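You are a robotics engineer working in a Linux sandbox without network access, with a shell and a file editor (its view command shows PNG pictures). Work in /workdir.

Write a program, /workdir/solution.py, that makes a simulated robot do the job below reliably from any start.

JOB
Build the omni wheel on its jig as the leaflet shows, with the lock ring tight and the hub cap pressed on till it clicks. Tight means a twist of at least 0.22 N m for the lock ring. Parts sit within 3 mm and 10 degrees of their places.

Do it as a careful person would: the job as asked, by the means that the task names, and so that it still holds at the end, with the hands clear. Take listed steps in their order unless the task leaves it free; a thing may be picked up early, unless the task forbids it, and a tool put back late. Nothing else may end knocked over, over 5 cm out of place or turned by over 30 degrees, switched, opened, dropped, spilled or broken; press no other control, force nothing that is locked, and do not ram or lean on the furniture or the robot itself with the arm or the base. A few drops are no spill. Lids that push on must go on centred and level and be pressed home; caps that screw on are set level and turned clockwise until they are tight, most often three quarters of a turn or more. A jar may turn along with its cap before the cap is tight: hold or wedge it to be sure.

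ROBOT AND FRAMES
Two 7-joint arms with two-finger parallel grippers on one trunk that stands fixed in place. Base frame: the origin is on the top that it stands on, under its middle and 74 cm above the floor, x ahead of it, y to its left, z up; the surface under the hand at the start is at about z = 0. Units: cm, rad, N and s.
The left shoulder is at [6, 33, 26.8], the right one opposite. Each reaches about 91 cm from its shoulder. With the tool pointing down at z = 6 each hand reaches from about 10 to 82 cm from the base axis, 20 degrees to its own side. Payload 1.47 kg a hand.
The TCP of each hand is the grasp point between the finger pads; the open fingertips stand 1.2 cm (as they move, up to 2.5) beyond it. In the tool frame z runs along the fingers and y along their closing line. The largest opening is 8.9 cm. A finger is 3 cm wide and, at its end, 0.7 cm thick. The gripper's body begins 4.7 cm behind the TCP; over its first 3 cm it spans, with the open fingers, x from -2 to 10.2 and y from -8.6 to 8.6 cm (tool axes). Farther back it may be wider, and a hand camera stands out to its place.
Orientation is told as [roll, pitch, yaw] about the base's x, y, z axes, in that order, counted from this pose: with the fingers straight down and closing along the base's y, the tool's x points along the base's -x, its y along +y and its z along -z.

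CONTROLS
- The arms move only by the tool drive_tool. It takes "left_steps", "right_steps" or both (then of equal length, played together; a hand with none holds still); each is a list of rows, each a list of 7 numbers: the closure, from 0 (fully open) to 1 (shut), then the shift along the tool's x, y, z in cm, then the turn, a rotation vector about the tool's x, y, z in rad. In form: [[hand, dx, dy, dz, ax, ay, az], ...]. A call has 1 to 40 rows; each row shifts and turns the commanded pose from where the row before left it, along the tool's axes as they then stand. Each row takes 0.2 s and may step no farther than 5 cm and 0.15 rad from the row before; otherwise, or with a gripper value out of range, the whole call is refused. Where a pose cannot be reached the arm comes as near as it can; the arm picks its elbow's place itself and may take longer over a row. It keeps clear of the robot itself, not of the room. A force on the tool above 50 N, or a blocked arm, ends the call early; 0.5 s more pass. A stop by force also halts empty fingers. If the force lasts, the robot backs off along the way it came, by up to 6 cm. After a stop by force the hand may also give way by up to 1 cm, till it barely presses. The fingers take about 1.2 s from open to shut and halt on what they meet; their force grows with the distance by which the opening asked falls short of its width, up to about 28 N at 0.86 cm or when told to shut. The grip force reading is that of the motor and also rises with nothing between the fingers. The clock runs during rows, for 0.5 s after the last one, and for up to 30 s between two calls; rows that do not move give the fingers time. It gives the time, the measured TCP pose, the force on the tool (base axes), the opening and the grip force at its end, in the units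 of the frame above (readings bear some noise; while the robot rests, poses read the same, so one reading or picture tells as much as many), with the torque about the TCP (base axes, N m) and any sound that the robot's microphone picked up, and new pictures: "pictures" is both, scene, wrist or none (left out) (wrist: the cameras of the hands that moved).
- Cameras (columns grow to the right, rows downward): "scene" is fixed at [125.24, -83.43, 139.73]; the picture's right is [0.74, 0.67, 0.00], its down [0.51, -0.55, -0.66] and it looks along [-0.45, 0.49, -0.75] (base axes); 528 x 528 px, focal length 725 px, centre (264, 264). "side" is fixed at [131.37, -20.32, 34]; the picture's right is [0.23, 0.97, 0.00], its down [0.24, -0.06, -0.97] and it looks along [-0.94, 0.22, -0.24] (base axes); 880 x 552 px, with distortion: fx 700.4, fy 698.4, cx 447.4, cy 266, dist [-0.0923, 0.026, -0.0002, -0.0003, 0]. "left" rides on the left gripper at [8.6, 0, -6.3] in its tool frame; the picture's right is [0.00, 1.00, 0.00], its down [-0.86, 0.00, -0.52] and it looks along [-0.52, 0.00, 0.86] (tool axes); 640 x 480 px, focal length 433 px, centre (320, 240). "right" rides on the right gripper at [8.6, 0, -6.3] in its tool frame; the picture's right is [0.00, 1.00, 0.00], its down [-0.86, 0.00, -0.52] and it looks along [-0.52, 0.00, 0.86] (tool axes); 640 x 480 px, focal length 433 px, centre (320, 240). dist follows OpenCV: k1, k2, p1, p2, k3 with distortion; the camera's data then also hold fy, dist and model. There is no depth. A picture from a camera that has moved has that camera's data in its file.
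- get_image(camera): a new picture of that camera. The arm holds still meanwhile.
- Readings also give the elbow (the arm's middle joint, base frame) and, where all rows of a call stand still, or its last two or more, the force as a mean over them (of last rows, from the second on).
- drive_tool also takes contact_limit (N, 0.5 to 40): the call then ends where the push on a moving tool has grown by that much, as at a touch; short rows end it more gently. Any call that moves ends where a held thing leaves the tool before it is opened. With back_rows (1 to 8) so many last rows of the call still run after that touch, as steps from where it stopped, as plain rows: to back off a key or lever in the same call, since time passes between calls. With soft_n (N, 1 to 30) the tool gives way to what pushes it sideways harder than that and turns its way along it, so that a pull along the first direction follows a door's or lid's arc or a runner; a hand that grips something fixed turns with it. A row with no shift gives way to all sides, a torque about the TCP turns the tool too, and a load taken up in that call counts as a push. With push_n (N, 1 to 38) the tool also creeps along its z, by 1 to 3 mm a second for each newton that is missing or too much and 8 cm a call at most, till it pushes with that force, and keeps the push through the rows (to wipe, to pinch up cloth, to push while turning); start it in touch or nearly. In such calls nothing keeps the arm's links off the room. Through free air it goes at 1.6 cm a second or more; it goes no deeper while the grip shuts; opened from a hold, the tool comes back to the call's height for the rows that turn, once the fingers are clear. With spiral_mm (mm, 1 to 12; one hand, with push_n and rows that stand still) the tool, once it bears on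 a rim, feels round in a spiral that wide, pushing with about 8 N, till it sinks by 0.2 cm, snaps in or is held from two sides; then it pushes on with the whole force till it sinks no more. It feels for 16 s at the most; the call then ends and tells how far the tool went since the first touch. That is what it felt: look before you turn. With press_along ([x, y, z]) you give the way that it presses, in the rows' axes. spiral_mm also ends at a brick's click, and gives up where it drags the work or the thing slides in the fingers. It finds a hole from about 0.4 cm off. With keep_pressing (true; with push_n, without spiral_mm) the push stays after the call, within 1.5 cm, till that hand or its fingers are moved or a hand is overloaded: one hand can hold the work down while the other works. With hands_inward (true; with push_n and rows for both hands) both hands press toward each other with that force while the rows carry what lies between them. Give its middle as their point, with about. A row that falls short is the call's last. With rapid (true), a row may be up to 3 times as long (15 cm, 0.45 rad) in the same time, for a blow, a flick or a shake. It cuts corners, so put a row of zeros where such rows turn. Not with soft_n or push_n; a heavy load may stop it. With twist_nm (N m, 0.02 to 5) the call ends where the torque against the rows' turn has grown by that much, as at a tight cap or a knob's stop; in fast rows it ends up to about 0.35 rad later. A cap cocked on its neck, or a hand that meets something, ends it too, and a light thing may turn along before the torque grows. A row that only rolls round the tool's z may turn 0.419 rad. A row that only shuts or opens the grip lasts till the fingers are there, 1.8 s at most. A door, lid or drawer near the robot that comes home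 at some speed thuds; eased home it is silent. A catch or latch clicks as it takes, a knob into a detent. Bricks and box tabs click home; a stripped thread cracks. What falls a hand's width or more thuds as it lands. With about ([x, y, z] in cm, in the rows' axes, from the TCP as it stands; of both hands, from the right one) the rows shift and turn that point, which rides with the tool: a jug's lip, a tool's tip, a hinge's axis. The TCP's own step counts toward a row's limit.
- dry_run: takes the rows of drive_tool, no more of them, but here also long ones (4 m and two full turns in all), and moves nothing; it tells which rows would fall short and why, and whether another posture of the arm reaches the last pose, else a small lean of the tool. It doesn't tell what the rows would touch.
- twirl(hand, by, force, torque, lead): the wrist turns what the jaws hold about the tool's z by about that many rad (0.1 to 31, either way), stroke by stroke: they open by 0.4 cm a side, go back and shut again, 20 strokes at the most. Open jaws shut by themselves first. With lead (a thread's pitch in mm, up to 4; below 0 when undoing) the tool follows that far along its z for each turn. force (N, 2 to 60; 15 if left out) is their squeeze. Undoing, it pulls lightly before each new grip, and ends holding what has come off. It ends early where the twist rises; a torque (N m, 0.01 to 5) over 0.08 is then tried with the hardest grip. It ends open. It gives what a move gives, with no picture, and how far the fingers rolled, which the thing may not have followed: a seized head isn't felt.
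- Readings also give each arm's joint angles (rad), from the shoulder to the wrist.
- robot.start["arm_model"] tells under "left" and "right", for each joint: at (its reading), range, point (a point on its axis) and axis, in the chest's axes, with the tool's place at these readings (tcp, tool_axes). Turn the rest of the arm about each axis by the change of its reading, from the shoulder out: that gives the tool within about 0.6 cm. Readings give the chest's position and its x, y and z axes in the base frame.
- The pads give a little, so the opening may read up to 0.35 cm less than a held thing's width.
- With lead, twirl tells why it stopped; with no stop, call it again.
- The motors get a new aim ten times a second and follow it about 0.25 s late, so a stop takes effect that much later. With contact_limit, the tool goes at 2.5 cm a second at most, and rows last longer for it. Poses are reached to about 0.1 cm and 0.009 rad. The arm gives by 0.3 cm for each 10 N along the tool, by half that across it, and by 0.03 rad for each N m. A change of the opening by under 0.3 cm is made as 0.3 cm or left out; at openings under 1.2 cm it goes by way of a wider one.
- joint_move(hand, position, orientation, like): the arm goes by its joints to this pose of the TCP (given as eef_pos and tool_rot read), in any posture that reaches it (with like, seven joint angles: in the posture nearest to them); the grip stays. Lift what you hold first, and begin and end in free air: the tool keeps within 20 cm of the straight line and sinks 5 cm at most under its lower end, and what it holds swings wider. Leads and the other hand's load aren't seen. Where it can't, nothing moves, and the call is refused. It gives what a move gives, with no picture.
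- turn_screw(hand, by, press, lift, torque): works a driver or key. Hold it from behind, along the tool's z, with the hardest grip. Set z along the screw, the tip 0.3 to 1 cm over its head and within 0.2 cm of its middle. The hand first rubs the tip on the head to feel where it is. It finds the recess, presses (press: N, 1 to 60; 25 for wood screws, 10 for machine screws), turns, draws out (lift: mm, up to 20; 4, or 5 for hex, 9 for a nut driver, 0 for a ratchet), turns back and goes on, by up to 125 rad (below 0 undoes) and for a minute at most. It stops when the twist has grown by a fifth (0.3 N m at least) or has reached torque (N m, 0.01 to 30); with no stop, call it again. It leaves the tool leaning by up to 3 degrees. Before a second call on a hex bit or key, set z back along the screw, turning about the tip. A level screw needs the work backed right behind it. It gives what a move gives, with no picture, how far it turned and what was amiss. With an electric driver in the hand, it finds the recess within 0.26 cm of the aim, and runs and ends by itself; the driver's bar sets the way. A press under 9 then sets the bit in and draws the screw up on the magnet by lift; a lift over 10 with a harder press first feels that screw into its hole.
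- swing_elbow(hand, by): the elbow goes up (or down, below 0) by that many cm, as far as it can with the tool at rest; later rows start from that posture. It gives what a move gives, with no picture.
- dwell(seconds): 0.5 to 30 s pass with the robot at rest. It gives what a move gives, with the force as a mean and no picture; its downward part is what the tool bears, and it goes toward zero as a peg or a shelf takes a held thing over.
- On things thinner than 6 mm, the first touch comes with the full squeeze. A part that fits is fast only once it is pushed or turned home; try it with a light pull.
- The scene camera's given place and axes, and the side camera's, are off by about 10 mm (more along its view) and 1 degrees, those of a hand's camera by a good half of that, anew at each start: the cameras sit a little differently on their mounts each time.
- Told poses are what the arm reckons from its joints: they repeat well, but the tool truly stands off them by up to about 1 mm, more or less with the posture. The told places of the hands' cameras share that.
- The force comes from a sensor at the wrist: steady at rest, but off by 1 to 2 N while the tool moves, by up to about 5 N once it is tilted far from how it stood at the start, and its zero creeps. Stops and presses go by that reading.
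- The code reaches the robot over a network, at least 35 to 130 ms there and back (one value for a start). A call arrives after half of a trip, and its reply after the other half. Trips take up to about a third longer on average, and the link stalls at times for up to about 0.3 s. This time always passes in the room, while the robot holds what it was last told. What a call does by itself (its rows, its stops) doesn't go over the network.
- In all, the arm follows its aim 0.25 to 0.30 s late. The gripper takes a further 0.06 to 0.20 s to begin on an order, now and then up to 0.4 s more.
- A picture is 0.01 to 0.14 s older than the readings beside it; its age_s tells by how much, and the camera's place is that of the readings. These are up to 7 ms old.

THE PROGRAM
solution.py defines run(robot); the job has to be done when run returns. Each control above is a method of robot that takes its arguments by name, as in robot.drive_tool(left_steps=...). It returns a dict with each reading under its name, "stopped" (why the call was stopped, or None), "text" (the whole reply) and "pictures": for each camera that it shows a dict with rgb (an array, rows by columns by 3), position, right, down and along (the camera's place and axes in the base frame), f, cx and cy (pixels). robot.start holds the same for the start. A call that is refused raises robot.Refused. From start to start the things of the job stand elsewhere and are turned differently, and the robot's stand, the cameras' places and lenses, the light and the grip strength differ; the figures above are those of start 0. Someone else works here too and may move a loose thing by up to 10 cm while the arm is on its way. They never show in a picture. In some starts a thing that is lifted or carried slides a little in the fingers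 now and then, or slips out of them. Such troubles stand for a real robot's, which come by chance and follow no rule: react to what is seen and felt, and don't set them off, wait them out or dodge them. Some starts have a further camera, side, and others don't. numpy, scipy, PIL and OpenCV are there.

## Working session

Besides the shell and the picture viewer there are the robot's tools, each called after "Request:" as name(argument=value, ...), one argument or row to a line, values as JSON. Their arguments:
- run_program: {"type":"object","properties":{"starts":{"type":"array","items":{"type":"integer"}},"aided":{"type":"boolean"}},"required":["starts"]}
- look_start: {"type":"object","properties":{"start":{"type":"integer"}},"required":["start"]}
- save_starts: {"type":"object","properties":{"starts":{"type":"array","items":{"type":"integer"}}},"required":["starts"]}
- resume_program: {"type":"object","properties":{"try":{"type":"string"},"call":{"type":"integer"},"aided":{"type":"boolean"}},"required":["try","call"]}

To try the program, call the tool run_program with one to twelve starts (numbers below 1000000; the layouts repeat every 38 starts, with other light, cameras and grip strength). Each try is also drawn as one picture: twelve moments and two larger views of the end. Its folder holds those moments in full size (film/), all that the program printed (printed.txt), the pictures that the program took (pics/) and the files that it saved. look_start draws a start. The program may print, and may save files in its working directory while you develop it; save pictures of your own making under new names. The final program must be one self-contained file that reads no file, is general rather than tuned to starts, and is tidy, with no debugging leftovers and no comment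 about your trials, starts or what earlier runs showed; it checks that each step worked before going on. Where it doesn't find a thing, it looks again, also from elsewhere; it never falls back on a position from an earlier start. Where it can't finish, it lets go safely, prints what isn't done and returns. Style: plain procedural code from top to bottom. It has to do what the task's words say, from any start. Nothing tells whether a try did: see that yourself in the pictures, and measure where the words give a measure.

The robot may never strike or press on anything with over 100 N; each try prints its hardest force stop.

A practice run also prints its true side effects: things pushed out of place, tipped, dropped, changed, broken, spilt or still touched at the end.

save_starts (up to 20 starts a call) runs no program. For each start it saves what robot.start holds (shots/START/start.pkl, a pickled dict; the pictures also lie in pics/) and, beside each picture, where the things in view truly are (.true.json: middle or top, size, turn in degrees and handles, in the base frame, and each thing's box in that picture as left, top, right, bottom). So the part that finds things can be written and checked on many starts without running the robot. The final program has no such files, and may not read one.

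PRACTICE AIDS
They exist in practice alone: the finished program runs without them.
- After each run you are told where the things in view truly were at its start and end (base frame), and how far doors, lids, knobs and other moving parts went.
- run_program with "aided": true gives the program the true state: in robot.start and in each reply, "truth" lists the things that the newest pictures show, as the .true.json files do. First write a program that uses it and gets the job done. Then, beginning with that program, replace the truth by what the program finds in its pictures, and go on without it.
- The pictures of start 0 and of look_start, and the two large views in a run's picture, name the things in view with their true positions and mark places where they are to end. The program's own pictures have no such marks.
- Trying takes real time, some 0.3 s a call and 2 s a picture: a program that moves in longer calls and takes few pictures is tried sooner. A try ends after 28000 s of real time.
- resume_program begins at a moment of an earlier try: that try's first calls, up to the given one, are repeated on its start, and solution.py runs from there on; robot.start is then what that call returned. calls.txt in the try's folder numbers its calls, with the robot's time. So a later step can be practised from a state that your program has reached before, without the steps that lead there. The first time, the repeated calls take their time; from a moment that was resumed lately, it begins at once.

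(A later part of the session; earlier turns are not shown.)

Request:
run_program(
  starts=[8,9,10,11,12,13,14,15,16,17,18,19],
  aided=true,
)

```text
start 8: the program ran to its end; ended at 759 s after 492 calls; force stops 0; side effects: none; picture: runs/019_start8/film.png
truly, at the start (base frame, cm): wheel hub middle [73.9, 3.5, 2.8], turned 101.0 degrees; grooved plate middle [53.8, 15.7, 0.5], turned 68.0 degrees; cover plate middle [86.2, -6.5, 0.7], turned -156.0 degrees; roller middle [28.9, -5.5, 2.4], turned 128.0 degrees; roller middle [22.5, -10.4, 2.4], turned -52.0 degrees; roller middle [32.0, -9.4, 2.4], turned 128.0 degrees; roller middle [25.6, -14.3, 2.4], turned -52.0 degrees; roller middle [35.0, -13.4, 2.4], turned 128.0 degrees; roller middle [28.8, -18.3, 2.4], turned 128.0 degrees; lock ring middle [27.5, 15.6, 0.6], turned -124.0 degrees; hub cap middle [71.7, -6.3, 0.8], turned -167.0 degrees; wheel leaflet middle [55.6, -35.8, 13.3], turned -180.0 degrees; roller board middle [28.8, -11.9, 0.7], turned -142.0 degrees
truly, at the end (base frame, cm): wheel hub middle [60.0, -6.5, 5.3], turned 115.0 degrees; grooved plate middle [60.0, -6.5, 4.2], turned 55.0 degrees; cover plate middle [60.0, -6.5, 5.3], turned -66.0 degrees; roller middle [65.2, -7.0, 4.3], turned 176.0 degrees; roller middle [57.0, -10.8, 4.3], turned -125.0 degrees; roller middle [57.8, -1.8, 4.3], turned -65.0 degrees; roller middle [54.8, -6.1, 4.3], turned 175.0 degrees; roller middle [63.0, -2.3, 4.3], turned -125.0 degrees; roller middle [62.1, -11.3, 4.3], turned -66.0 degrees; lock ring middle [60.0, -6.5, 6.5], turned 163.0 degrees; hub cap middle [60.0, -6.5, 8.2], turned -168.0 degrees; wheel leaflet middle [55.6, -35.8, 13.3], turned -180.0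 degrees; roller board middle [28.5, -11.5, 0.7], turned -142.0 degrees
[491] The wheel is built.

start 9: the program ran to its end; ended at 1128 s after 604 calls; force stops 0; side effects: none; picture: runs/019_start9/film.png
truly, at the start (base frame, cm): wheel hub middle [24.3, -30.6, 2.8], turned 152.0 degrees; grooved plate middle [1.4, 14.5, 0.5], turned -104.0 degrees; cover plate middle [29.0, 0.6, 0.7], turned -153.0 degrees; roller middle [20.1, -40.9, 2.4], turned -178.0 degrees; roller middle [20.3, -48.9, 2.4], turned 2.0 degrees; roller middle [25.1, -40.7, 2.4], turned -178.0 degrees; roller middle [25.3, -48.7, 2.4], turned 2.0 degrees; roller middle [30.1, -40.5, 2.4], turned -178.0 degrees; roller middle [30.4, -48.5, 2.4], turned -178.0 degrees; lock ring middle [10.3, -21.5, 0.6], turned -13.0 degrees; hub cap middle [37.4, -32.7, 0.8], turned -145.0 degrees; wheel leaflet middle [52.7, -28.3, 13.3], turned -93.0 degrees
truly, at the end (base frame, cm): wheel hub middle [26.5, -15.0, 5.3], turned 145.0 degrees; grooved plate middle [26.5, -15.0, 4.1], turned -155.0 degrees; cover plate middle [26.5, -15.0, 5.3], turned -155.0 degrees; roller middle [21.8, -17.2, 4.3], turned 25.0 degrees; roller middle [22.3, -12.0, 4.3], turned 145.0 degrees; roller middle [31.2, -12.8, 4.3], turned 26.0 degrees; roller middle [26.1, -20.1, 4.3], turned -95.0 degrees; roller middle [30.8, -17.9, 4.3], turned -35.0 degrees; roller middle [26.9, -9.8, 4.3], turned 85.0 degrees; lock ring middle [26.5, -15.0, 6.5], turned -14.0 degrees; hub cap middle [26.5, -15.0, 8.2], turned -146.0 degrees; wheel leaflet middle [52.7, -28.3, 13.3], turned -93.0 degrees; roller board middle [25.2, -44.7, 0.7], turned -88.0 degrees
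[50] hub: it has been moved
[92] grooved plate: no free way for the left arm
[252] roller: joint_move was refused: it found no way there; nothing moved
[300] roller: joint_move was refused: it found no way there; nothing moved
[352] roller: it has been moved
[366] roller: joint_move was refused: it found no way there; nothing moved
[443] lock ring: joint_move was refused: it found no way there; nothing moved
[599] The wheel is built.

start 10: the program ran to its end; ended at 1629 s after 898 calls; force stops 0; side effects: none; picture: runs/019_start10/film.png
truly, at the start (base frame, cm): wheel hub middle [10.4, -10.3, 2.8], turned 113.0 degrees; grooved plate middle [15.3, 6.7, 0.5], turned -4.0 degrees; cover plate middle [40.4, 2.5, 0.7], turned 3.0 degrees; roller middle [20.6, -43.0, 2.4], turned -180.0 degrees; roller middle [20.6, -51.0, 2.4], turned 0.0 degrees; roller middle [25.6, -43.0, 2.4], turned -180.0 degrees; roller middle [25.6, -51.0, 2.4], turned 0.0 degrees; roller middle [30.6, -43.0, 2.4], turned -180.0 degrees; roller middle [30.7, -51.0, 2.4], turned -180.0 degrees; lock ring middle [32.8, -33.4, 0.6], turned 67.0 degrees; hub cap middle [10.5, -52.7, 0.8], turned 21.0 degrees; wheel leaflet middle [49.2, -30.2, 13.3], turned -92.0 degrees; roller board middle [25.6, -47.0, 0.7], turned -90.0 degrees
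truly, at the end (base frame, cm): wheel hub middle [21.5, -25.0, 5.3], turned 149.0 degrees; grooved plate middle [21.6, -25.0, 4.2], turned -31.0 degrees; cover plate middle [40.4, 2.5, 0.7], turned 3.0 degrees; roller middle [14.5, -11.3, 1.3], turned 90.0 degrees; roller middle [26.0, -27.8, 4.3], turned -31.0 degrees; roller middle [17.0, -22.3, 4.3], turned 148.0 degrees; roller middle [26.1, -22.5, 4.3], turned 29.0 degrees; roller middle [9.3, -1.3, 1.3], turned 159.0 degrees; roller middle [19.3, -4.7, 1.3], turned 1.0 degrees; lock ring middle [32.8, -33.4, 0.6], turned 67.0 degrees; hub cap middle [10.5, -52.7, 0.8], turned 21.0 degrees; wheel leaflet middle [49.2, -30.2, 13.3], turned -92.0 degrees
[105] grooved plate: it slipped out of the fingers
[116] grooved plate: it isn't home
[214] roller: it has shifted in the fingers
[233] roller: it isn't home
[331] roller: it has shifted in the fingers
[350] roller: it isn't home
[377] roller: it has shifted in the fingers
[400] roller: it isn't home
[423] roller: it has shifted in the fingers
[443] roller: it isn't home
[466] roller: it has shifted in the fingers
[486] roller: it isn't home
[508] roller: it has shifted in the fingers
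[528] roller: it isn't home
[551] roller: it has shifted in the fingers
[576] roller: it isn't home
[595] roller: it has shifted in the fingers
[615] roller: it isn't home
[634] roller: it has shifted in the fingers
[654] roller: it isn't home
[675] roller: it has shifted in the fingers
[695] roller: it isn't home
[718] roller: it has shifted in the fingers
[739] roller: it isn't home
[759] roller: it has shifted in the fingers
[780] roller: it isn't home
[800] roller: it has shifted in the fingers
[821] roller: it isn't home
[843] roller: it has shifted in the fingers
[866] roller: it isn't home
[872] roller: no hand reaches it
[872] Stopped: the roller could not be put on. Not put on: roller, cover plate, lock ring, hub cap.

start 11: the program ran to its end; ended at 709 s after 487 calls; force stops 0; side effects: none; picture: runs/019_start11/film.png
truly, at the start (base frame, cm): wheel hub middle [20.1, -33.0, 2.8], turned -158.0 degrees; grooved plate middle [29.0, 8.1, 0.5], turned 78.0 degrees; cover plate middle [20.8, -14.3, 0.7], turned -64.0 degrees; roller middle [21.7, -45.7, 2.4], turned 180.0 degrees; roller middle [21.6, -53.7, 2.4], turned 0.0 degrees; roller middle [26.7, -45.8, 2.4], turned 180.0 degrees; roller middle [26.6, -53.8, 2.4], turned 0.0 degrees; roller middle [31.7, -45.8, 2.4], turned 180.0 degrees; roller middle [31.7, -53.8, 2.4], turned 180.0 degrees; lock ring middle [28.2, -35.3, 0.6], turned -127.0 degrees; hub cap middle [42.8, -47.0, 0.8], turned 72.0 degrees; wheel leaflet middle [64.6, -31.7, 13.3], turned -86.0 degrees; roller board middle [26.7, -49.8, 0.7], turned -90.0 degrees
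truly, at the end (base frame, cm): wheel hub middle [36.5, -25.0, 5.3], turned -154.0 degrees; grooved plate middle [36.5, -25.0, 4.2], turned 26.0 degrees; cover plate middle [36.5, -25.0, 5.3], turned -94.0 degrees; roller middle [36.1, -30.2, 4.3], turned -94.0 degrees; roller middle [41.1, -22.8, 4.3], turned -154.0 degrees; roller middle [31.8, -27.4, 4.3], turned 26.0 degrees; roller middle [32.1, -22.2, 4.3], turned -34.0 degrees; roller middle [36.9, -19.9, 4.3], turned -94.0 degrees; roller middle [40.8, -27.9, 4.3], turned -34.0 degrees; lock ring middle [36.5, -25.0, 6.5], turned 179.0 degrees; hub cap middle [36.5, -25.0, 8.2], turned 104.0 degrees; wheel leaflet middle [64.6, -31.7, 13.3], turned -86.0 degrees; roller board middle [26.8, -49.8, 0.7], turned -91.0 degrees
[47] hub: joint_move was refused: it found no way there; nothing moved
[485] The wheel is built.

start 12: the program ran to its end; ended at 1227 s after 677 calls; force stops 0; side effects: none; picture: runs/019_start12/film.png
truly, at the start (base frame, cm): wheel hub middle [21.2, -20.8, 2.8], turned -5.0 degrees; grooved plate middle [36.2, 20.9, 0.5], turned -98.0 degrees; cover plate middle [27.8, -2.1, 0.7], turned -72.0 degrees; roller middle [27.7, -35.8, 2.4], turned 163.0 degrees; roller middle [25.3, -43.4, 2.4], turned -17.0 degrees; roller middle [32.5, -37.2, 2.4], turned 163.0 degrees; roller middle [30.1, -44.8, 2.4], turned -17.0 degrees; roller middle [37.3, -38.6, 2.4], turned 163.0 degrees; roller middle [35.0, -46.3, 2.4], turned 163.0 degrees; lock ring middle [7.6, -46.9, 0.6], turned 46.0 degrees; hub cap middle [46.3, -29.5, 0.8], turned -67.0 degrees; wheel leaflet middle [60.8, -23.7, 13.3], turned -89.0 degrees
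truly, at the end (base frame, cm): wheel hub middle [31.5, -20.0, 5.3], turned 26.0 degrees; grooved plate middle [31.5, -20.0, 4.1], turned -155.0 degrees; cover plate middle [31.5, -20.0, 5.3], turned -95.0 degrees; roller middle [27.3, -17.0, 4.3], turned 145.0 degrees; roller middle [26.8, -22.2, 4.3], turned -156.0 degrees; roller middle [31.0, -25.2, 4.3], turned -95.0 degrees; roller middle [35.7, -23.0, 4.3], turned -35.0 degrees; roller middle [32.0, -14.9, 4.3], turned 85.0 degrees; roller middle [36.2, -17.9, 4.3], turned 25.0 degrees; lock ring middle [31.5, -20.0, 6.5], turned -118.0 degrees; hub cap middle [31.5, -20.0, 8.2], turned -82.0 degrees; roller board middle [31.4, -41.0, 0.7], turned -107.0 degrees
[42] hub: joint_move was refused: it found no way there; nothing moved
[544] hub cap: it isn't home
[548] hub cap: it is not where it seemed to be
[548] hub cap: no hand reaches it
[554] hub cap: it is not where it seemed to be
[554] hub cap: no hand reaches it
[569] hub cap: it is not where it seemed to be
[569] hub cap: no hand reaches it
[577] hub cap: it is not where it seemed to be
[589] hub cap: it is not where it seemed to be
[596] hub cap: it is not where it seemed to be
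[604] hub cap: no hand reaches it
[617] hub cap: no free way for the right arm
[665] hub cap: it is not where it seemed to be
[675] hub cap: it is not where it seemed to be
[675] Stopped: the hub cap could not be put on. Not put on: hub cap.

start 13: the program ran to its end; ended at 1218 s after 667 calls; force stops 0; side effects: none; picture: runs/019_start13/film.png
truly, at the start (base frame, cm): wheel hub middle [28.6, 14.6, 2.8], turned -74.0 degrees; grooved plate middle [0.5, 17.2, 0.5], turned 30.0 degrees; cover plate middle [27.9, 32.4, 0.7], turned -48.0 degrees; roller middle [50.9, -29.3, 2.4], turned -104.0 degrees; roller middle [58.6, -31.4, 2.4], turned 76.0 degrees; roller middle [52.2, -24.4, 2.4], turned -104.0 degrees; roller middle [59.9, -26.5, 2.4], turned 76.0 degrees; roller middle [53.4, -19.6, 2.4], turned -104.0 degrees; roller middle [61.2, -21.6, 2.4], turned -104.0 degrees; lock ring middle [28.1, -34.5, 0.6], turned 7.0 degrees; hub cap middle [43.9, 1.9, 0.8], turned -40.0 degrees; wheel leaflet middle [57.1, 10.9, 13.3], turned -43.0 degrees; roller board middle [56.0, -25.5, 0.7], turned -14.0 degrees
truly, at the end (base frame, cm): wheel hub middle [32.9, -2.5, 5.3], turned -110.0 degrees; grooved plate middle [32.9, -2.5, 4.1], turned -51.0 degrees; cover plate middle [32.9, -2.5, 5.3], turned -51.0 degrees; roller middle [27.8, -3.3, 4.3], turned 10.0 degrees; roller middle [38.0, -1.6, 4.3], turned 9.0 degrees; roller middle [31.0, -7.4, 4.3], turned 69.0 degrees; roller middle [36.2, -6.5, 4.3], turned 129.0 degrees; roller middle [29.7, 1.6, 4.3], turned -51.0 degrees; roller middle [34.8, 2.4, 4.3], turned 69.0 degrees; lock ring middle [32.9, -2.5, 6.5], turned -4.0 degrees; hub cap middle [32.9, -2.5, 8.2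], turned -40.0 degrees
[507] hub cap: it isn't home
[511] hub cap: it is not where it seemed to be
[511] hub cap: no hand reaches it
[513] hub cap: no hand reaches it
[517] hub cap: it is not where it seemed to be
[522] hub cap: no hand reaches it
[522] hub cap: no hand reaches it
[533] hub cap: no hand reaches it
[538] hub cap: no hand reaches it
[561] hub cap: it is not where it seemed to be
[620] hub cap: it is not where it seemed to be
[625] hub cap: it is not where it seemed to be
[667] Stopped: the hub cap could not be put on. Not put on: hub cap.

start 14: the program ran to its end; ended at 941 s after 537 calls; force stops 0; side effects: none; picture: runs/019_start14/film.png
truly, at the start (base frame, cm): wheel hub middle [6.9, -14.0, 2.8], turned 120.0 degrees; grooved plate middle [16.5, -2.5, 0.5], turned 97.0 degrees; cover plate middle [34.6, -2.2, 0.7], turned 153.0 degrees; roller middle [10.5, -54.1, 2.4], turned -146.0 degrees; roller middle [14.9, -60.8, 2.4], turned 34.0 degrees; roller middle [14.7, -51.3, 2.4], turned -146.0 degrees; roller middle [19.1, -58.0, 2.4], turned 34.0 degrees; roller middle [18.8, -48.5, 2.4], turned -146.0 degrees; roller middle [23.3, -55.1, 2.4], turned -146.0 degrees; lock ring middle [42.9, -20.3, 0.6], turned 80.0 degrees; hub cap middle [42.7, -43.1, 0.8], turned -116.0 degrees; roller board middle [16.9, -54.6, 0.7], turned -56.0 degrees; wheel leaflet middle [61.6, -28.3, 13.3], turned -91.0 degrees
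truly, at the end (base frame, cm): wheel hub middle [31.5, -25.0, 5.3], turned 146.0 degrees; grooved plate middle [31.5, -25.0, 4.1], turned 146.0 degrees; cover plate middle [31.6, -25.0, 5.3], turned 146.0 degrees; roller middle [31.9, -19.8, 4.3], turned -95.0 degrees; roller middle [27.3, -22.2, 4.3], turned 146.0 degrees; roller middle [31.1, -30.2, 4.3], turned -94.0 degrees; roller middle [36.2, -22.8, 4.3], turned -154.0 degrees; roller middle [35.8, -27.9, 4.3], turned -34.0 degrees; roller middle [26.8, -27.3, 4.3], turned -154.0 degrees; lock ring middle [31.5, -25.0, 6.5], turned 36.0 degrees; hub cap middle [31.5, -25.0, 8.2], turned -101.0 degrees; wheel leaflet middle [61.6, -28.3, 13.3], turned -91.0 degrees; roller board middle [16.9, -54.6, 0.7], turned -56.0 degrees
[486] hub cap: it is not where it seemed to be
[536] The wheel is built.

start 15: the program ran to its end; ended at 387 s after 249 calls; force stops 0; side effects: none; picture: runs/019_start15/film.png
truly, at the start (base frame, cm): wheel hub middle [21.0, -24.7, 2.8], turned 103.0 degrees; grooved plate middle [33.0, 7.3, 0.5], turned 29.0 degrees; cover plate middle [18.0, -11.8, 0.7], turned 101.0 degrees; roller middle [25.8, -40.9, 2.4], turned -173.0 degrees; roller middle [26.6, -48.9, 2.4], turned 7.0 degrees; roller middle [30.7, -40.3, 2.4], turned -173.0 degrees; roller middle [31.6, -48.3, 2.4], turned 7.0 degrees; roller middle [35.7, -39.8, 2.4], turned -173.0 degrees; roller middle [36.6, -47.7, 2.4], turned -173.0 degrees; lock ring middle [21.7, -58.3, 0.6], turned 99.0 degrees; hub cap middle [30.3, -60.7, 0.8], turned 16.0 degrees; wheel leaflet middle [54.1, -37.5, 13.3], turned -95.0 degrees
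truly, at the end (base frame, cm): wheel hub middle [31.5, -25.0, 5.3], turned 151.0 degrees; grooved plate middle [31.6, -25.1, 5.7], turned 32.0 degrees; cover plate middle [18.0, -11.8, 0.7], turned 101.0 degrees; roller middle [25.8, -40.9, 2.4], turned -173.0 degrees; roller middle [26.6, -48.9, 2.4], turned 7.0 degrees; roller middle [30.7, -40.3, 2.4], turned -173.0 degrees; roller middle [31.6, -48.3, 2.4], turned 7.0 degrees; roller middle [35.7, -39.8, 2.4], turned -173.0 degrees; roller middle [36.6, -47.7, 2.4], turned -173.0 degrees; lock ring middle [21.7, -58.3, 0.6], turned 99.0 degrees; hub cap middle [30.3, -60.7, 0.8], turned 16.0 degrees; roller board middle [31.2, -44.3, 0.7], turned -83.0 degrees
[98] grooved plate: it slipped out of the fingers
[109] grooved plate: it isn't home
[109] grooved plate: no hand reaches it
[115] grooved plate: it is not where it seemed to be
[123] grooved plate: it is not where it seemed to be
[186] grooved plate: it is not where it seemed to be
[249] Stopped: the grooved plate could not be put on. Not put on: grooved plate, roller, cover plate, lock ring, hub cap.

start 16: the program ran to its end; ended at 799 s after 547 calls; force stops 0; side effects: none; picture: runs/019_start16/film.png
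truly, at the start (base frame, cm): wheel hub middle [43.4, 19.0, 2.8], turned 68.0 degrees; grooved plate middle [68.7, 0.5, 0.5], turned -127.0 degrees; cover plate middle [85.3, -11.2, 0.7], turned 88.0 degrees; roller middle [17.9, -3.4, 2.4], turned 123.0 degrees; roller middle [11.1, -7.6, 2.4], turned -57.0 degrees; roller middle [20.6, -7.6, 2.4], turned 123.0 degrees; roller middle [13.8, -11.8, 2.4], turned -57.0 degrees; roller middle [23.3, -11.8, 2.4], turned 123.0 degrees; roller middle [16.6, -16.1, 2.4], turned 123.0 degrees; lock ring middle [60.8, -18.7, 0.6], turned -38.0 degrees; hub cap middle [42.4, -19.5, 0.8], turned -157.0 degrees; wheel leaflet middle [49.5, -35.8, 13.3], turned 178.0 degrees; roller board middle [17.2, -9.7, 0.7], turned -147.0 degrees
truly, at the end (base frame, cm): wheel hub middle [50.0, -6.5, 5.3], turned 57.0 degrees; grooved plate middle [50.0, -6.5, 4.2], turned -124.0 degrees; cover plate middle [50.0, -6.5, 5.3], turned -4.0 degrees; roller middle [52.9, -2.2, 4.3], turned -124.0 degrees; roller middle [52.3, -11.2, 4.3], turned -64.0 degrees; roller middle [47.2, -10.8, 4.3], turned -124.0 degrees; roller middle [55.2, -6.8, 4.3], turned -4.0 degrees; roller middle [47.8, -1.8, 4.3], turned -64.0 degrees; roller middle [44.8, -6.1, 4.3], turned -4.0 degrees; lock ring middle [50.0, -6.5, 6.5], turned -46.0 degrees; hub cap middle [50.0, -6.5, 8.2], turned -143.0 degrees; wheel leaflet middle [49.5, -35.8, 13.3], turned 178.0 degrees; roller board middle [17.2, -9.8, 0.7], turned -147.0 degrees
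[123] roller: it has been moved
[546] The wheel is built.

start 17: the program ran to its end; ended at 1116 s after 750 calls; force stops 0; side effects: none; picture: runs/019_start17/film.png
truly, at the start (base frame, cm): wheel hub middle [37.1, -25.2, 2.8], turned 31.0 degrees; grooved plate middle [19.3, -2.7, 0.5], turned -59.0 degrees; cover plate middle [26.4, 23.8, 0.7], turned 90.0 degrees; roller middle [56.1, -35.3, 2.4], turned -100.0 degrees; roller middle [63.9, -36.8, 2.4], turned 80.0 degrees; roller middle [56.9, -30.3, 2.4], turned -100.0 degrees; roller middle [64.8, -31.8, 2.4], turned 80.0 degrees; roller middle [57.8, -25.4, 2.4], turned -100.0 degrees; roller middle [65.7, -26.8, 2.4], turned -100.0 degrees; lock ring middle [35.7, -39.9, 0.6], turned 103.0 degrees; hub cap middle [55.4, -13.6, 0.8], turned -175.0 degrees; roller board middle [60.9, -31.1, 0.7], turned -10.0 degrees; wheel leaflet middle [64.8, 6.7, 13.3], turned -41.0 degrees
truly, at the end (base frame, cm): wheel hub middle [39.9, -9.6, 5.3], turned 70.0 degrees; grooved plate middle [39.9, -9.6, 4.1], turned -51.0 degrees; cover plate middle [39.9, -9.6, 5.3], turned 70.0 degrees; roller middle [38.1, -14.4, 4.3], turned -110.0 degrees; roller middle [41.8, -4.7, 4.3], turned -111.0 degrees; roller middle [34.8, -10.4, 4.3], turned 10.0 degrees; roller middle [43.2, -13.6, 4.3], turned -50.0 degrees; roller middle [36.7, -5.5, 4.3], turned -51.0 degrees; roller middle [45.1, -8.8, 4.3], turned -171.0 degrees; lock ring middle [39.9, -9.6, 6.5], turned 108.0 degrees; hub cap middle [39.9, -9.6, 8.2], turned -175.0 degrees
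[86] grooved plate: joint_move was refused: it found no way there; nothing moved
[105] grooved plate: it isn't home
[122] grooved plate: joint_move was refused: it found no way there; nothing moved
[141] grooved plate: it isn't home
[158] grooved plate: joint_move was refused: it found no way there; nothing moved
[177] grooved plate: it isn't home
[194] grooved plate: joint_move was refused: it found no way there; nothing moved
[213] grooved plate: it isn't home
[238] grooved plate: it slipped out of the fingers
[604] hub cap: it isn't home
[608] hub cap: it is not where it seemed to be
[608] hub cap: no hand reaches it
[614] hub cap: it is not where it seemed to be
[619] hub cap: no hand reaches it
[624] hub cap: no hand reaches it
[629] hub cap: no hand reaches it
[645] hub cap: it is not where it seemed to be
[650] hub cap: no hand reaches it
[746] Stopped: the hub cap could not be put on. Not put on: hub cap.

start 18: the program ran to its end; ended at 934 s after 525 calls; force stops 0; side effects: none; picture: runs/019_start18/film.png
truly, at the start (base frame, cm): wheel hub middle [29.8, -31.7, 2.8], turned -124.0 degrees; grooved plate middle [27.4, 24.7, 0.5], turned 166.0 degrees; cover plate middle [52.5, 17.4, 0.7], turned -166.0 degrees; roller middle [29.6, -42.9, 2.4], turned 170.0 degrees; roller middle [28.1, -50.7, 2.4], turned -10.0 degrees; roller middle [34.5, -43.7, 2.4], turned 170.0 degrees; roller middle [33.0, -51.6, 2.4], turned -10.0 degrees; roller middle [39.4, -44.6, 2.4], turned 170.0 degrees; roller middle [38.1, -52.5, 2.4], turned 170.0 degrees; lock ring middle [11.8, -20.2, 0.6], turned -77.0 degrees; hub cap middle [38.5, -31.8, 0.8], turned 37.0 degrees; wheel leaflet middle [58.3, -17.1, 13.3], turned -102.0 degrees
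truly, at the end (base frame, cm): wheel hub middle [36.5, -15.0, 5.3], turned -94.0 degrees; grooved plate middle [36.5, -15.1, 4.1], turned 146.0 degrees; cover plate middle [36.5, -15.0, 5.3], turned 146.0 degrees; roller middle [32.2, -12.2, 4.3], turned -34.0 degrees; roller middle [31.9, -17.3, 4.3], turned -154.0 degrees; roller middle [36.1, -20.3, 4.3], turned 86.0 degrees; roller middle [41.2, -12.8, 4.3], turned -154.0 degrees; roller middle [40.8, -18.0, 4.3], turned 145.0 degrees; roller middle [36.8, -9.9, 4.3], turned 86.0 degrees; lock ring middle [36.5, -15.0, 6.5], turned -75.0 degrees; hub cap middle [36.5, -15.0, 8.2], turned 38.0 degrees; wheel leaflet middle [58.3, -17.1, 13.3], turned -102.0 degrees; roller board middle [33.7, -47.7, 0.7], turned -100.0 degrees
[340] cover plate: it has been moved
[524] The wheel is built.

start 19: the program ran to its end; ended at 846 s after 549 calls; force stops 0; side effects: none; picture: runs/019_start19/film.png
truly, at the start (base frame, cm): wheel hub middle [16.8, -4.5, 2.8], turned 77.0 degrees; grooved plate middle [24.1, 16.8, 0.5], turned -89.0 degrees; cover plate middle [33.3, -1.8, 0.7], turned -34.0 degrees; roller middle [22.4, -37.6, 2.4], turned 143.0 degrees; roller middle [17.5, -44.0, 2.4], turned -37.0 degrees; roller middle [26.4, -40.7, 2.4], turned 143.0 degrees; roller middle [21.5, -47.0, 2.4], turned -37.0 degrees; roller middle [30.3, -43.7, 2.4], turned 143.0 degrees; roller middle [25.5, -50.1, 2.4], turned 143.0 degrees; lock ring middle [6.1, -22.9, 0.6], turned 100.0 degrees; hub cap middle [40.4, -23.4, 0.8], turned -23.0 degrees; wheel leaflet middle [56.2, -33.6, 13.3], turned -87.0 degrees; roller board middle [23.9, -43.8, 0.7], turned -127.0 degrees
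truly, at the end (base frame, cm): wheel hub middle [26.5, -20.0, 5.3], turned 91.0 degrees; grooved plate middle [26.5, -20.0, 4.2], turned -150.0 degrees; cover plate middle [26.5, -20.0, 5.3], turned -90.0 degrees; roller middle [21.9, -22.6, 4.3], turned 30.0 degrees; roller middle [26.5, -14.9, 4.3], turned 91.0 degrees; roller middle [22.0, -17.4, 4.3], turned 150.0 degrees; roller middle [31.0, -17.5, 4.3], turned -150.0 degrees; roller middle [26.5, -25.2, 4.3], turned -90.0 degrees; roller middle [31.0, -22.6, 4.3], turned 150.0 degrees; hub cap middle [40.4, -23.4, 0.8], turned -23.0 degrees; roller board middle [23.9, -43.9, 0.7], turned -127.0 degrees; wheel leaflet middle [56.2, -33.6, 13.3], turned -87.0 degrees
[41] hub: no hand reaches it
[49] hub: no hand reaches it
[49] hub: no hand reaches it
[132] roller: joint_move was refused: it found no way there; nothing moved
[399] lock ring: the left hand fell short
[409] lock ring: it is not where it seemed to be
[432] lock ring: the grip is not right
[547] Stopped: the lock ring could not be put on. Not put on: lock ring, hub cap.
```

```bash
cd /workdir && ls && wc -l src/*.py && cat build.py && cat src/a_head.py src/b_shapes.py
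```

```text
build.py
c0.npy
c1.npy
cal0.py
dev.py
devrun.py
dimfit.py
ed.py
fake.py
final.py
jigs.pkl
lint.py
ov.py
pics
runs
sheet.py
shots
solution.py
src
start0
t1.py
t10.py
t11.py
t12.py
t13.py
t14.py
t15.py
t16.py
t17.py
t18.py
t19.py
t2.py
t3.py
t4.py
t5.py
t6.py
t7.py
t8.py
t9.py
xlib.py
   77 src/a_head.py
   76 src/b_shapes.py
  266 src/c_vision.py
  216 src/d_arms.py
  150 src/e_moves.py
  189 src/f_find.py
  429 src/g_job.py
 1403 total
import glob,sys,re
s='\n\n\n'.join(open(f).read().strip('\n') for f in sorted(glob.glob('/workdir/src/*.py')))+'\n'
open('/workdir/final.py','w').write(s)
if 'final' in sys.argv: open('/workdir/solution.py','w').write(s)
else: open('/workdir/solution.py','w').write("exec(open('/workdir/devrun.py').read())\n")
print(len(s.splitlines()),'lines')
"""Builds the omni wheel on its jig: hub, grooved plate, six rollers, cover plate, lock ring, hub cap.

Lengths are in cm and angles in rad. A pose is a 4 x 4 matrix in the base frame.
"""
import contextlib

import cv2
import numpy as np
from scipy.sparse.csgraph import dijkstra
from scipy.spatial.distance import cdist
from scipy.spatial.transform import Rotation

HANDS = ("left", "right")
SIXTH = np.pi / 3


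class Trouble(Exception):
    """A step did not work out."""


class Blocked(Trouble):
    """An arm could not go where it was meant to."""


# ---------------------------------------------------------------- poses

def spin(axis, angle):
    """Rotation matrices about x, y or z (axis 0, 1, 2) for one angle or an array of them."""
    angle = np.asarray(angle, float)
    i, j = (axis + 1) % 3, (axis + 2) % 3
    m = np.zeros(angle.shape + (3, 3))
    m[..., axis, axis] = 1
    m[..., i, i] = m[..., j, j] = np.cos(angle)
    m[..., j, i] = np.sin(angle)
    m[..., i, j] = -np.sin(angle)
    return m


def frame(position=(0, 0, 0), rotation=np.eye(3)):
    pose = np.eye(4)
    pose[:3, :3], pose[:3, 3] = rotation, position
    return pose


def shift(x=0.0, y=0.0, z=0.0, yaw=0.0):
    return frame((x, y, z), spin(2, yaw))


def nudge(six):
    return frame(six[:3], Rotation.from_rotvec(six[3:6]).as_matrix())


def between(a, b):
    """Shift and rotation vector that lead from pose a to pose b, in the axes of a."""
    step = np.linalg.inv(a) @ b
    return np.r_[step[:3, 3], Rotation.from_matrix(step[:3, :3]).as_rotvec()]


def apply(pose, points):
    return np.asarray(points, float) @ pose[:3, :3].T + pose[:3, 3]


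def heading(pose):
    return np.arctan2(pose[1, 0], pose[0, 0])


def wrap(angle, period=2 * np.pi):
    return (angle + period / 2) % period - period / 2


def apart(a, b):
    return np.linalg.norm(a[:2, 3] - b[:2, 3])


DOWN = frame(rotation=np.diag([-1.0, 1.0, -1.0]))


# ---------------------------------------------------------------- shapes, each a list of convex pieces from the top down

def turned(profile, sides=48, x=0.0, y=0.0):
    """Corner points of a round or hexagonal body; the profile lists (distance to the flats, height)."""
    a = (np.arange(sides) + 0.5) * 2 * np.pi / sides
    k = 1 / np.cos(np.pi / sides)
    return np.vstack([np.c_[x + k * r * np.cos(a), y + k * r * np.sin(a), np.full(sides, z)] for r, z in profile])


def slab(corners, low, high):
    return np.array([(x, y, z) for z in (low, high) for x, y in corners], float)


def oblong(half_x, half_y, low, high):
    return slab([(-half_x, -half_y), (half_x, -half_y), (half_x, half_y), (-half_x, half_y)], low, high)


def spoked(height):
    """A plate with a hexagonal hole and six spokes; a roller's bay lies along x."""
    rim = [(6.34 * np.sin(a), 6.34 * np.cos(a)) for a in np.linspace(-0.232, 0.232, 5)]
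    sector = [slab(rim + [(0.42, 4.38), (-0.42, 4.38)], 0, height),
              slab([(-0.42, 2.3), (0.42, 2.3), (0.42, 4.5), (-0.42, 4.5)], 0, height),
              slab([(1.46, -0.843), (2.4, -1.386), (2.4, 1.386), (1.46, 0.843)], 0, height)]
    return [piece @ spin(2, k * SIXTH) for k in range(6) for piece in sector]


JIG_SEAT, JIG_POST = 2.5, 3.8
JIG_HALF = (8.49, 4.47)
SCREWS = [(x, y) for x in (-7.44, 7.44) for y in (-3.42, 3.42)]
FLANGE, PLATE_THICK, COVER_THICK, COVER_HIGH, HUB_HIGH = 1.2, 0.9, 0.4, 1.4, 5.6
RING_HIGH, CAP_HIGH = 1.12, 1.5
ROLLER_R, ROLLER_ORBIT, BOARD_TOP = 1.35, 5.2, 1.0
BARREL = [(1.355 - 0.109 * z * z, z) for z in np.linspace(-1.58, 1.58, 9)]

SHAPES = {
    "jig": [turned([(0.425, 1.03)], 24, x, y) for x, y in SCREWS] + [turned([(2.04, 2.36)]), oblong(*JIG_HALF, 0, 0.82)],
    "hub": [turned([(0.575, HUB_HIGH)]), turned([(0.7, 4.89), (0.7, 5.35), (0.575, HUB_HIGH)]),
            turned([(1.095, 3.44), (1.095, 4.66), (0.96, 4.89)]),
            turned([(1.41, 3.09), (1.15, 3.44)], 6), turned([(1.41, FLANGE), (1.41, 3.09)], 6),
            turned([(2.19, FLANGE)]), turned([(2.19, 0), (2.19, FLANGE)])],
    "grooved plate": spoked(PLATE_THICK),
    "cover plate": spoked(COVER_THICK) + [turned([(2.17, 0), (2.17, COVER_HIGH)])],
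    "roller": [turned(BARREL, 32) @ spin(1, np.pi / 2)],
    "lock ring": [turned([(2.26, 0), (2.26, RING_HIGH)])],
    "hub cap": [turned([(1.36, 0), (1.36, 1.12), (1.3, 1.24), (0.75, 1.4), (0.3, CAP_HIGH)])],
    "board": [oblong(8.0, 7.8, 0, BOARD_TOP)],
}
COLOUR = {"jig": "black", "hub": "metal", "grooved plate": "black", "cover plate": "red", "roller": "green",
          "lock ring": "blue", "hub cap": "yellow", "board": "wood"}
PERIOD = {"jig": np.pi, "hub": SIXTH, "grooved plate": SIXTH, "cover plate": SIXTH, "roller": np.pi,
          "lock ring": 0.0, "hub cap": 0.0, "board": np.pi / 2}
SURE = {"jig": 0.55, "hub": 0.4, "grooved plate": 0.45, "cover plate": 0.5, "roller": 0.55, "lock ring": 0.55,
        "hub cap": 0.55}  # the share of a part's outline that has to show for it to count as seen

LEAFLET_FACE = frame((0, -9.5, 0.2), spin(0, 1.082))
LEAFLET = np.array([(x, y, z) for x in (-21, 21) for y, z in ((-9.65, 0), (4.6, 26.7), (9.65, 0))])
LEAFLET_PRINT = {"black": [(-17.7, 23.2), (-13, 22.2), (5, 23.6), (-8, 3.1), (-14, 4.7), (13.7, 6.6), (6, 3.1)],
                 "red": [(-15, 14.7), (-10, 6.4), (9.9, 7.3), (9.9, 2.3)],
                 "green": [(15.2, 22.3), (15.4, 24.5), (-10.4, 4.9), (-13, 6.1), (7.1, 4.8), (12.6, 4.8)],
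                 "blue": [(-6.1, 14.3), (-4, 14.3), (-1, 17.6)],
                 "yellow": [(5, 14.3), (9, 17.6), (9.9, 4.8), (-10.2, 8.3)],
                 "blank": [(15, 14), (18, 11), (13, 11), (13, 17), (0, 4), (-3, 7.5), (2.5, 6), (-18, 8), (-17, 2), (17.5, 5),
                           (10, 28.5), (17, 28.5), (-8.7, 15.5), (1, 14.5), (-9, 24), (-18, 19.5), (9.5, 23.5)]}


def tip_reach(width):
    """How far the fingertips stand beyond the TCP at this opening."""
    return 1.2 + np.sqrt(5.5 ** 2 - (width / 2 - 0.89) ** 2) - 4.2


def finger_shapes(width):
    tip = tip_reach(width)
    side = [(-0.03, 0.03), (0.75, 0.03), (1.2, -2.0), (3.2, -6.0), (-0.03, -6.0)]
    return [np.array([(x, s * (width / 2 + y), tip + z) for x in (-1.53, 1.53) for y, z in side]) for s in (-1, 1)]
```

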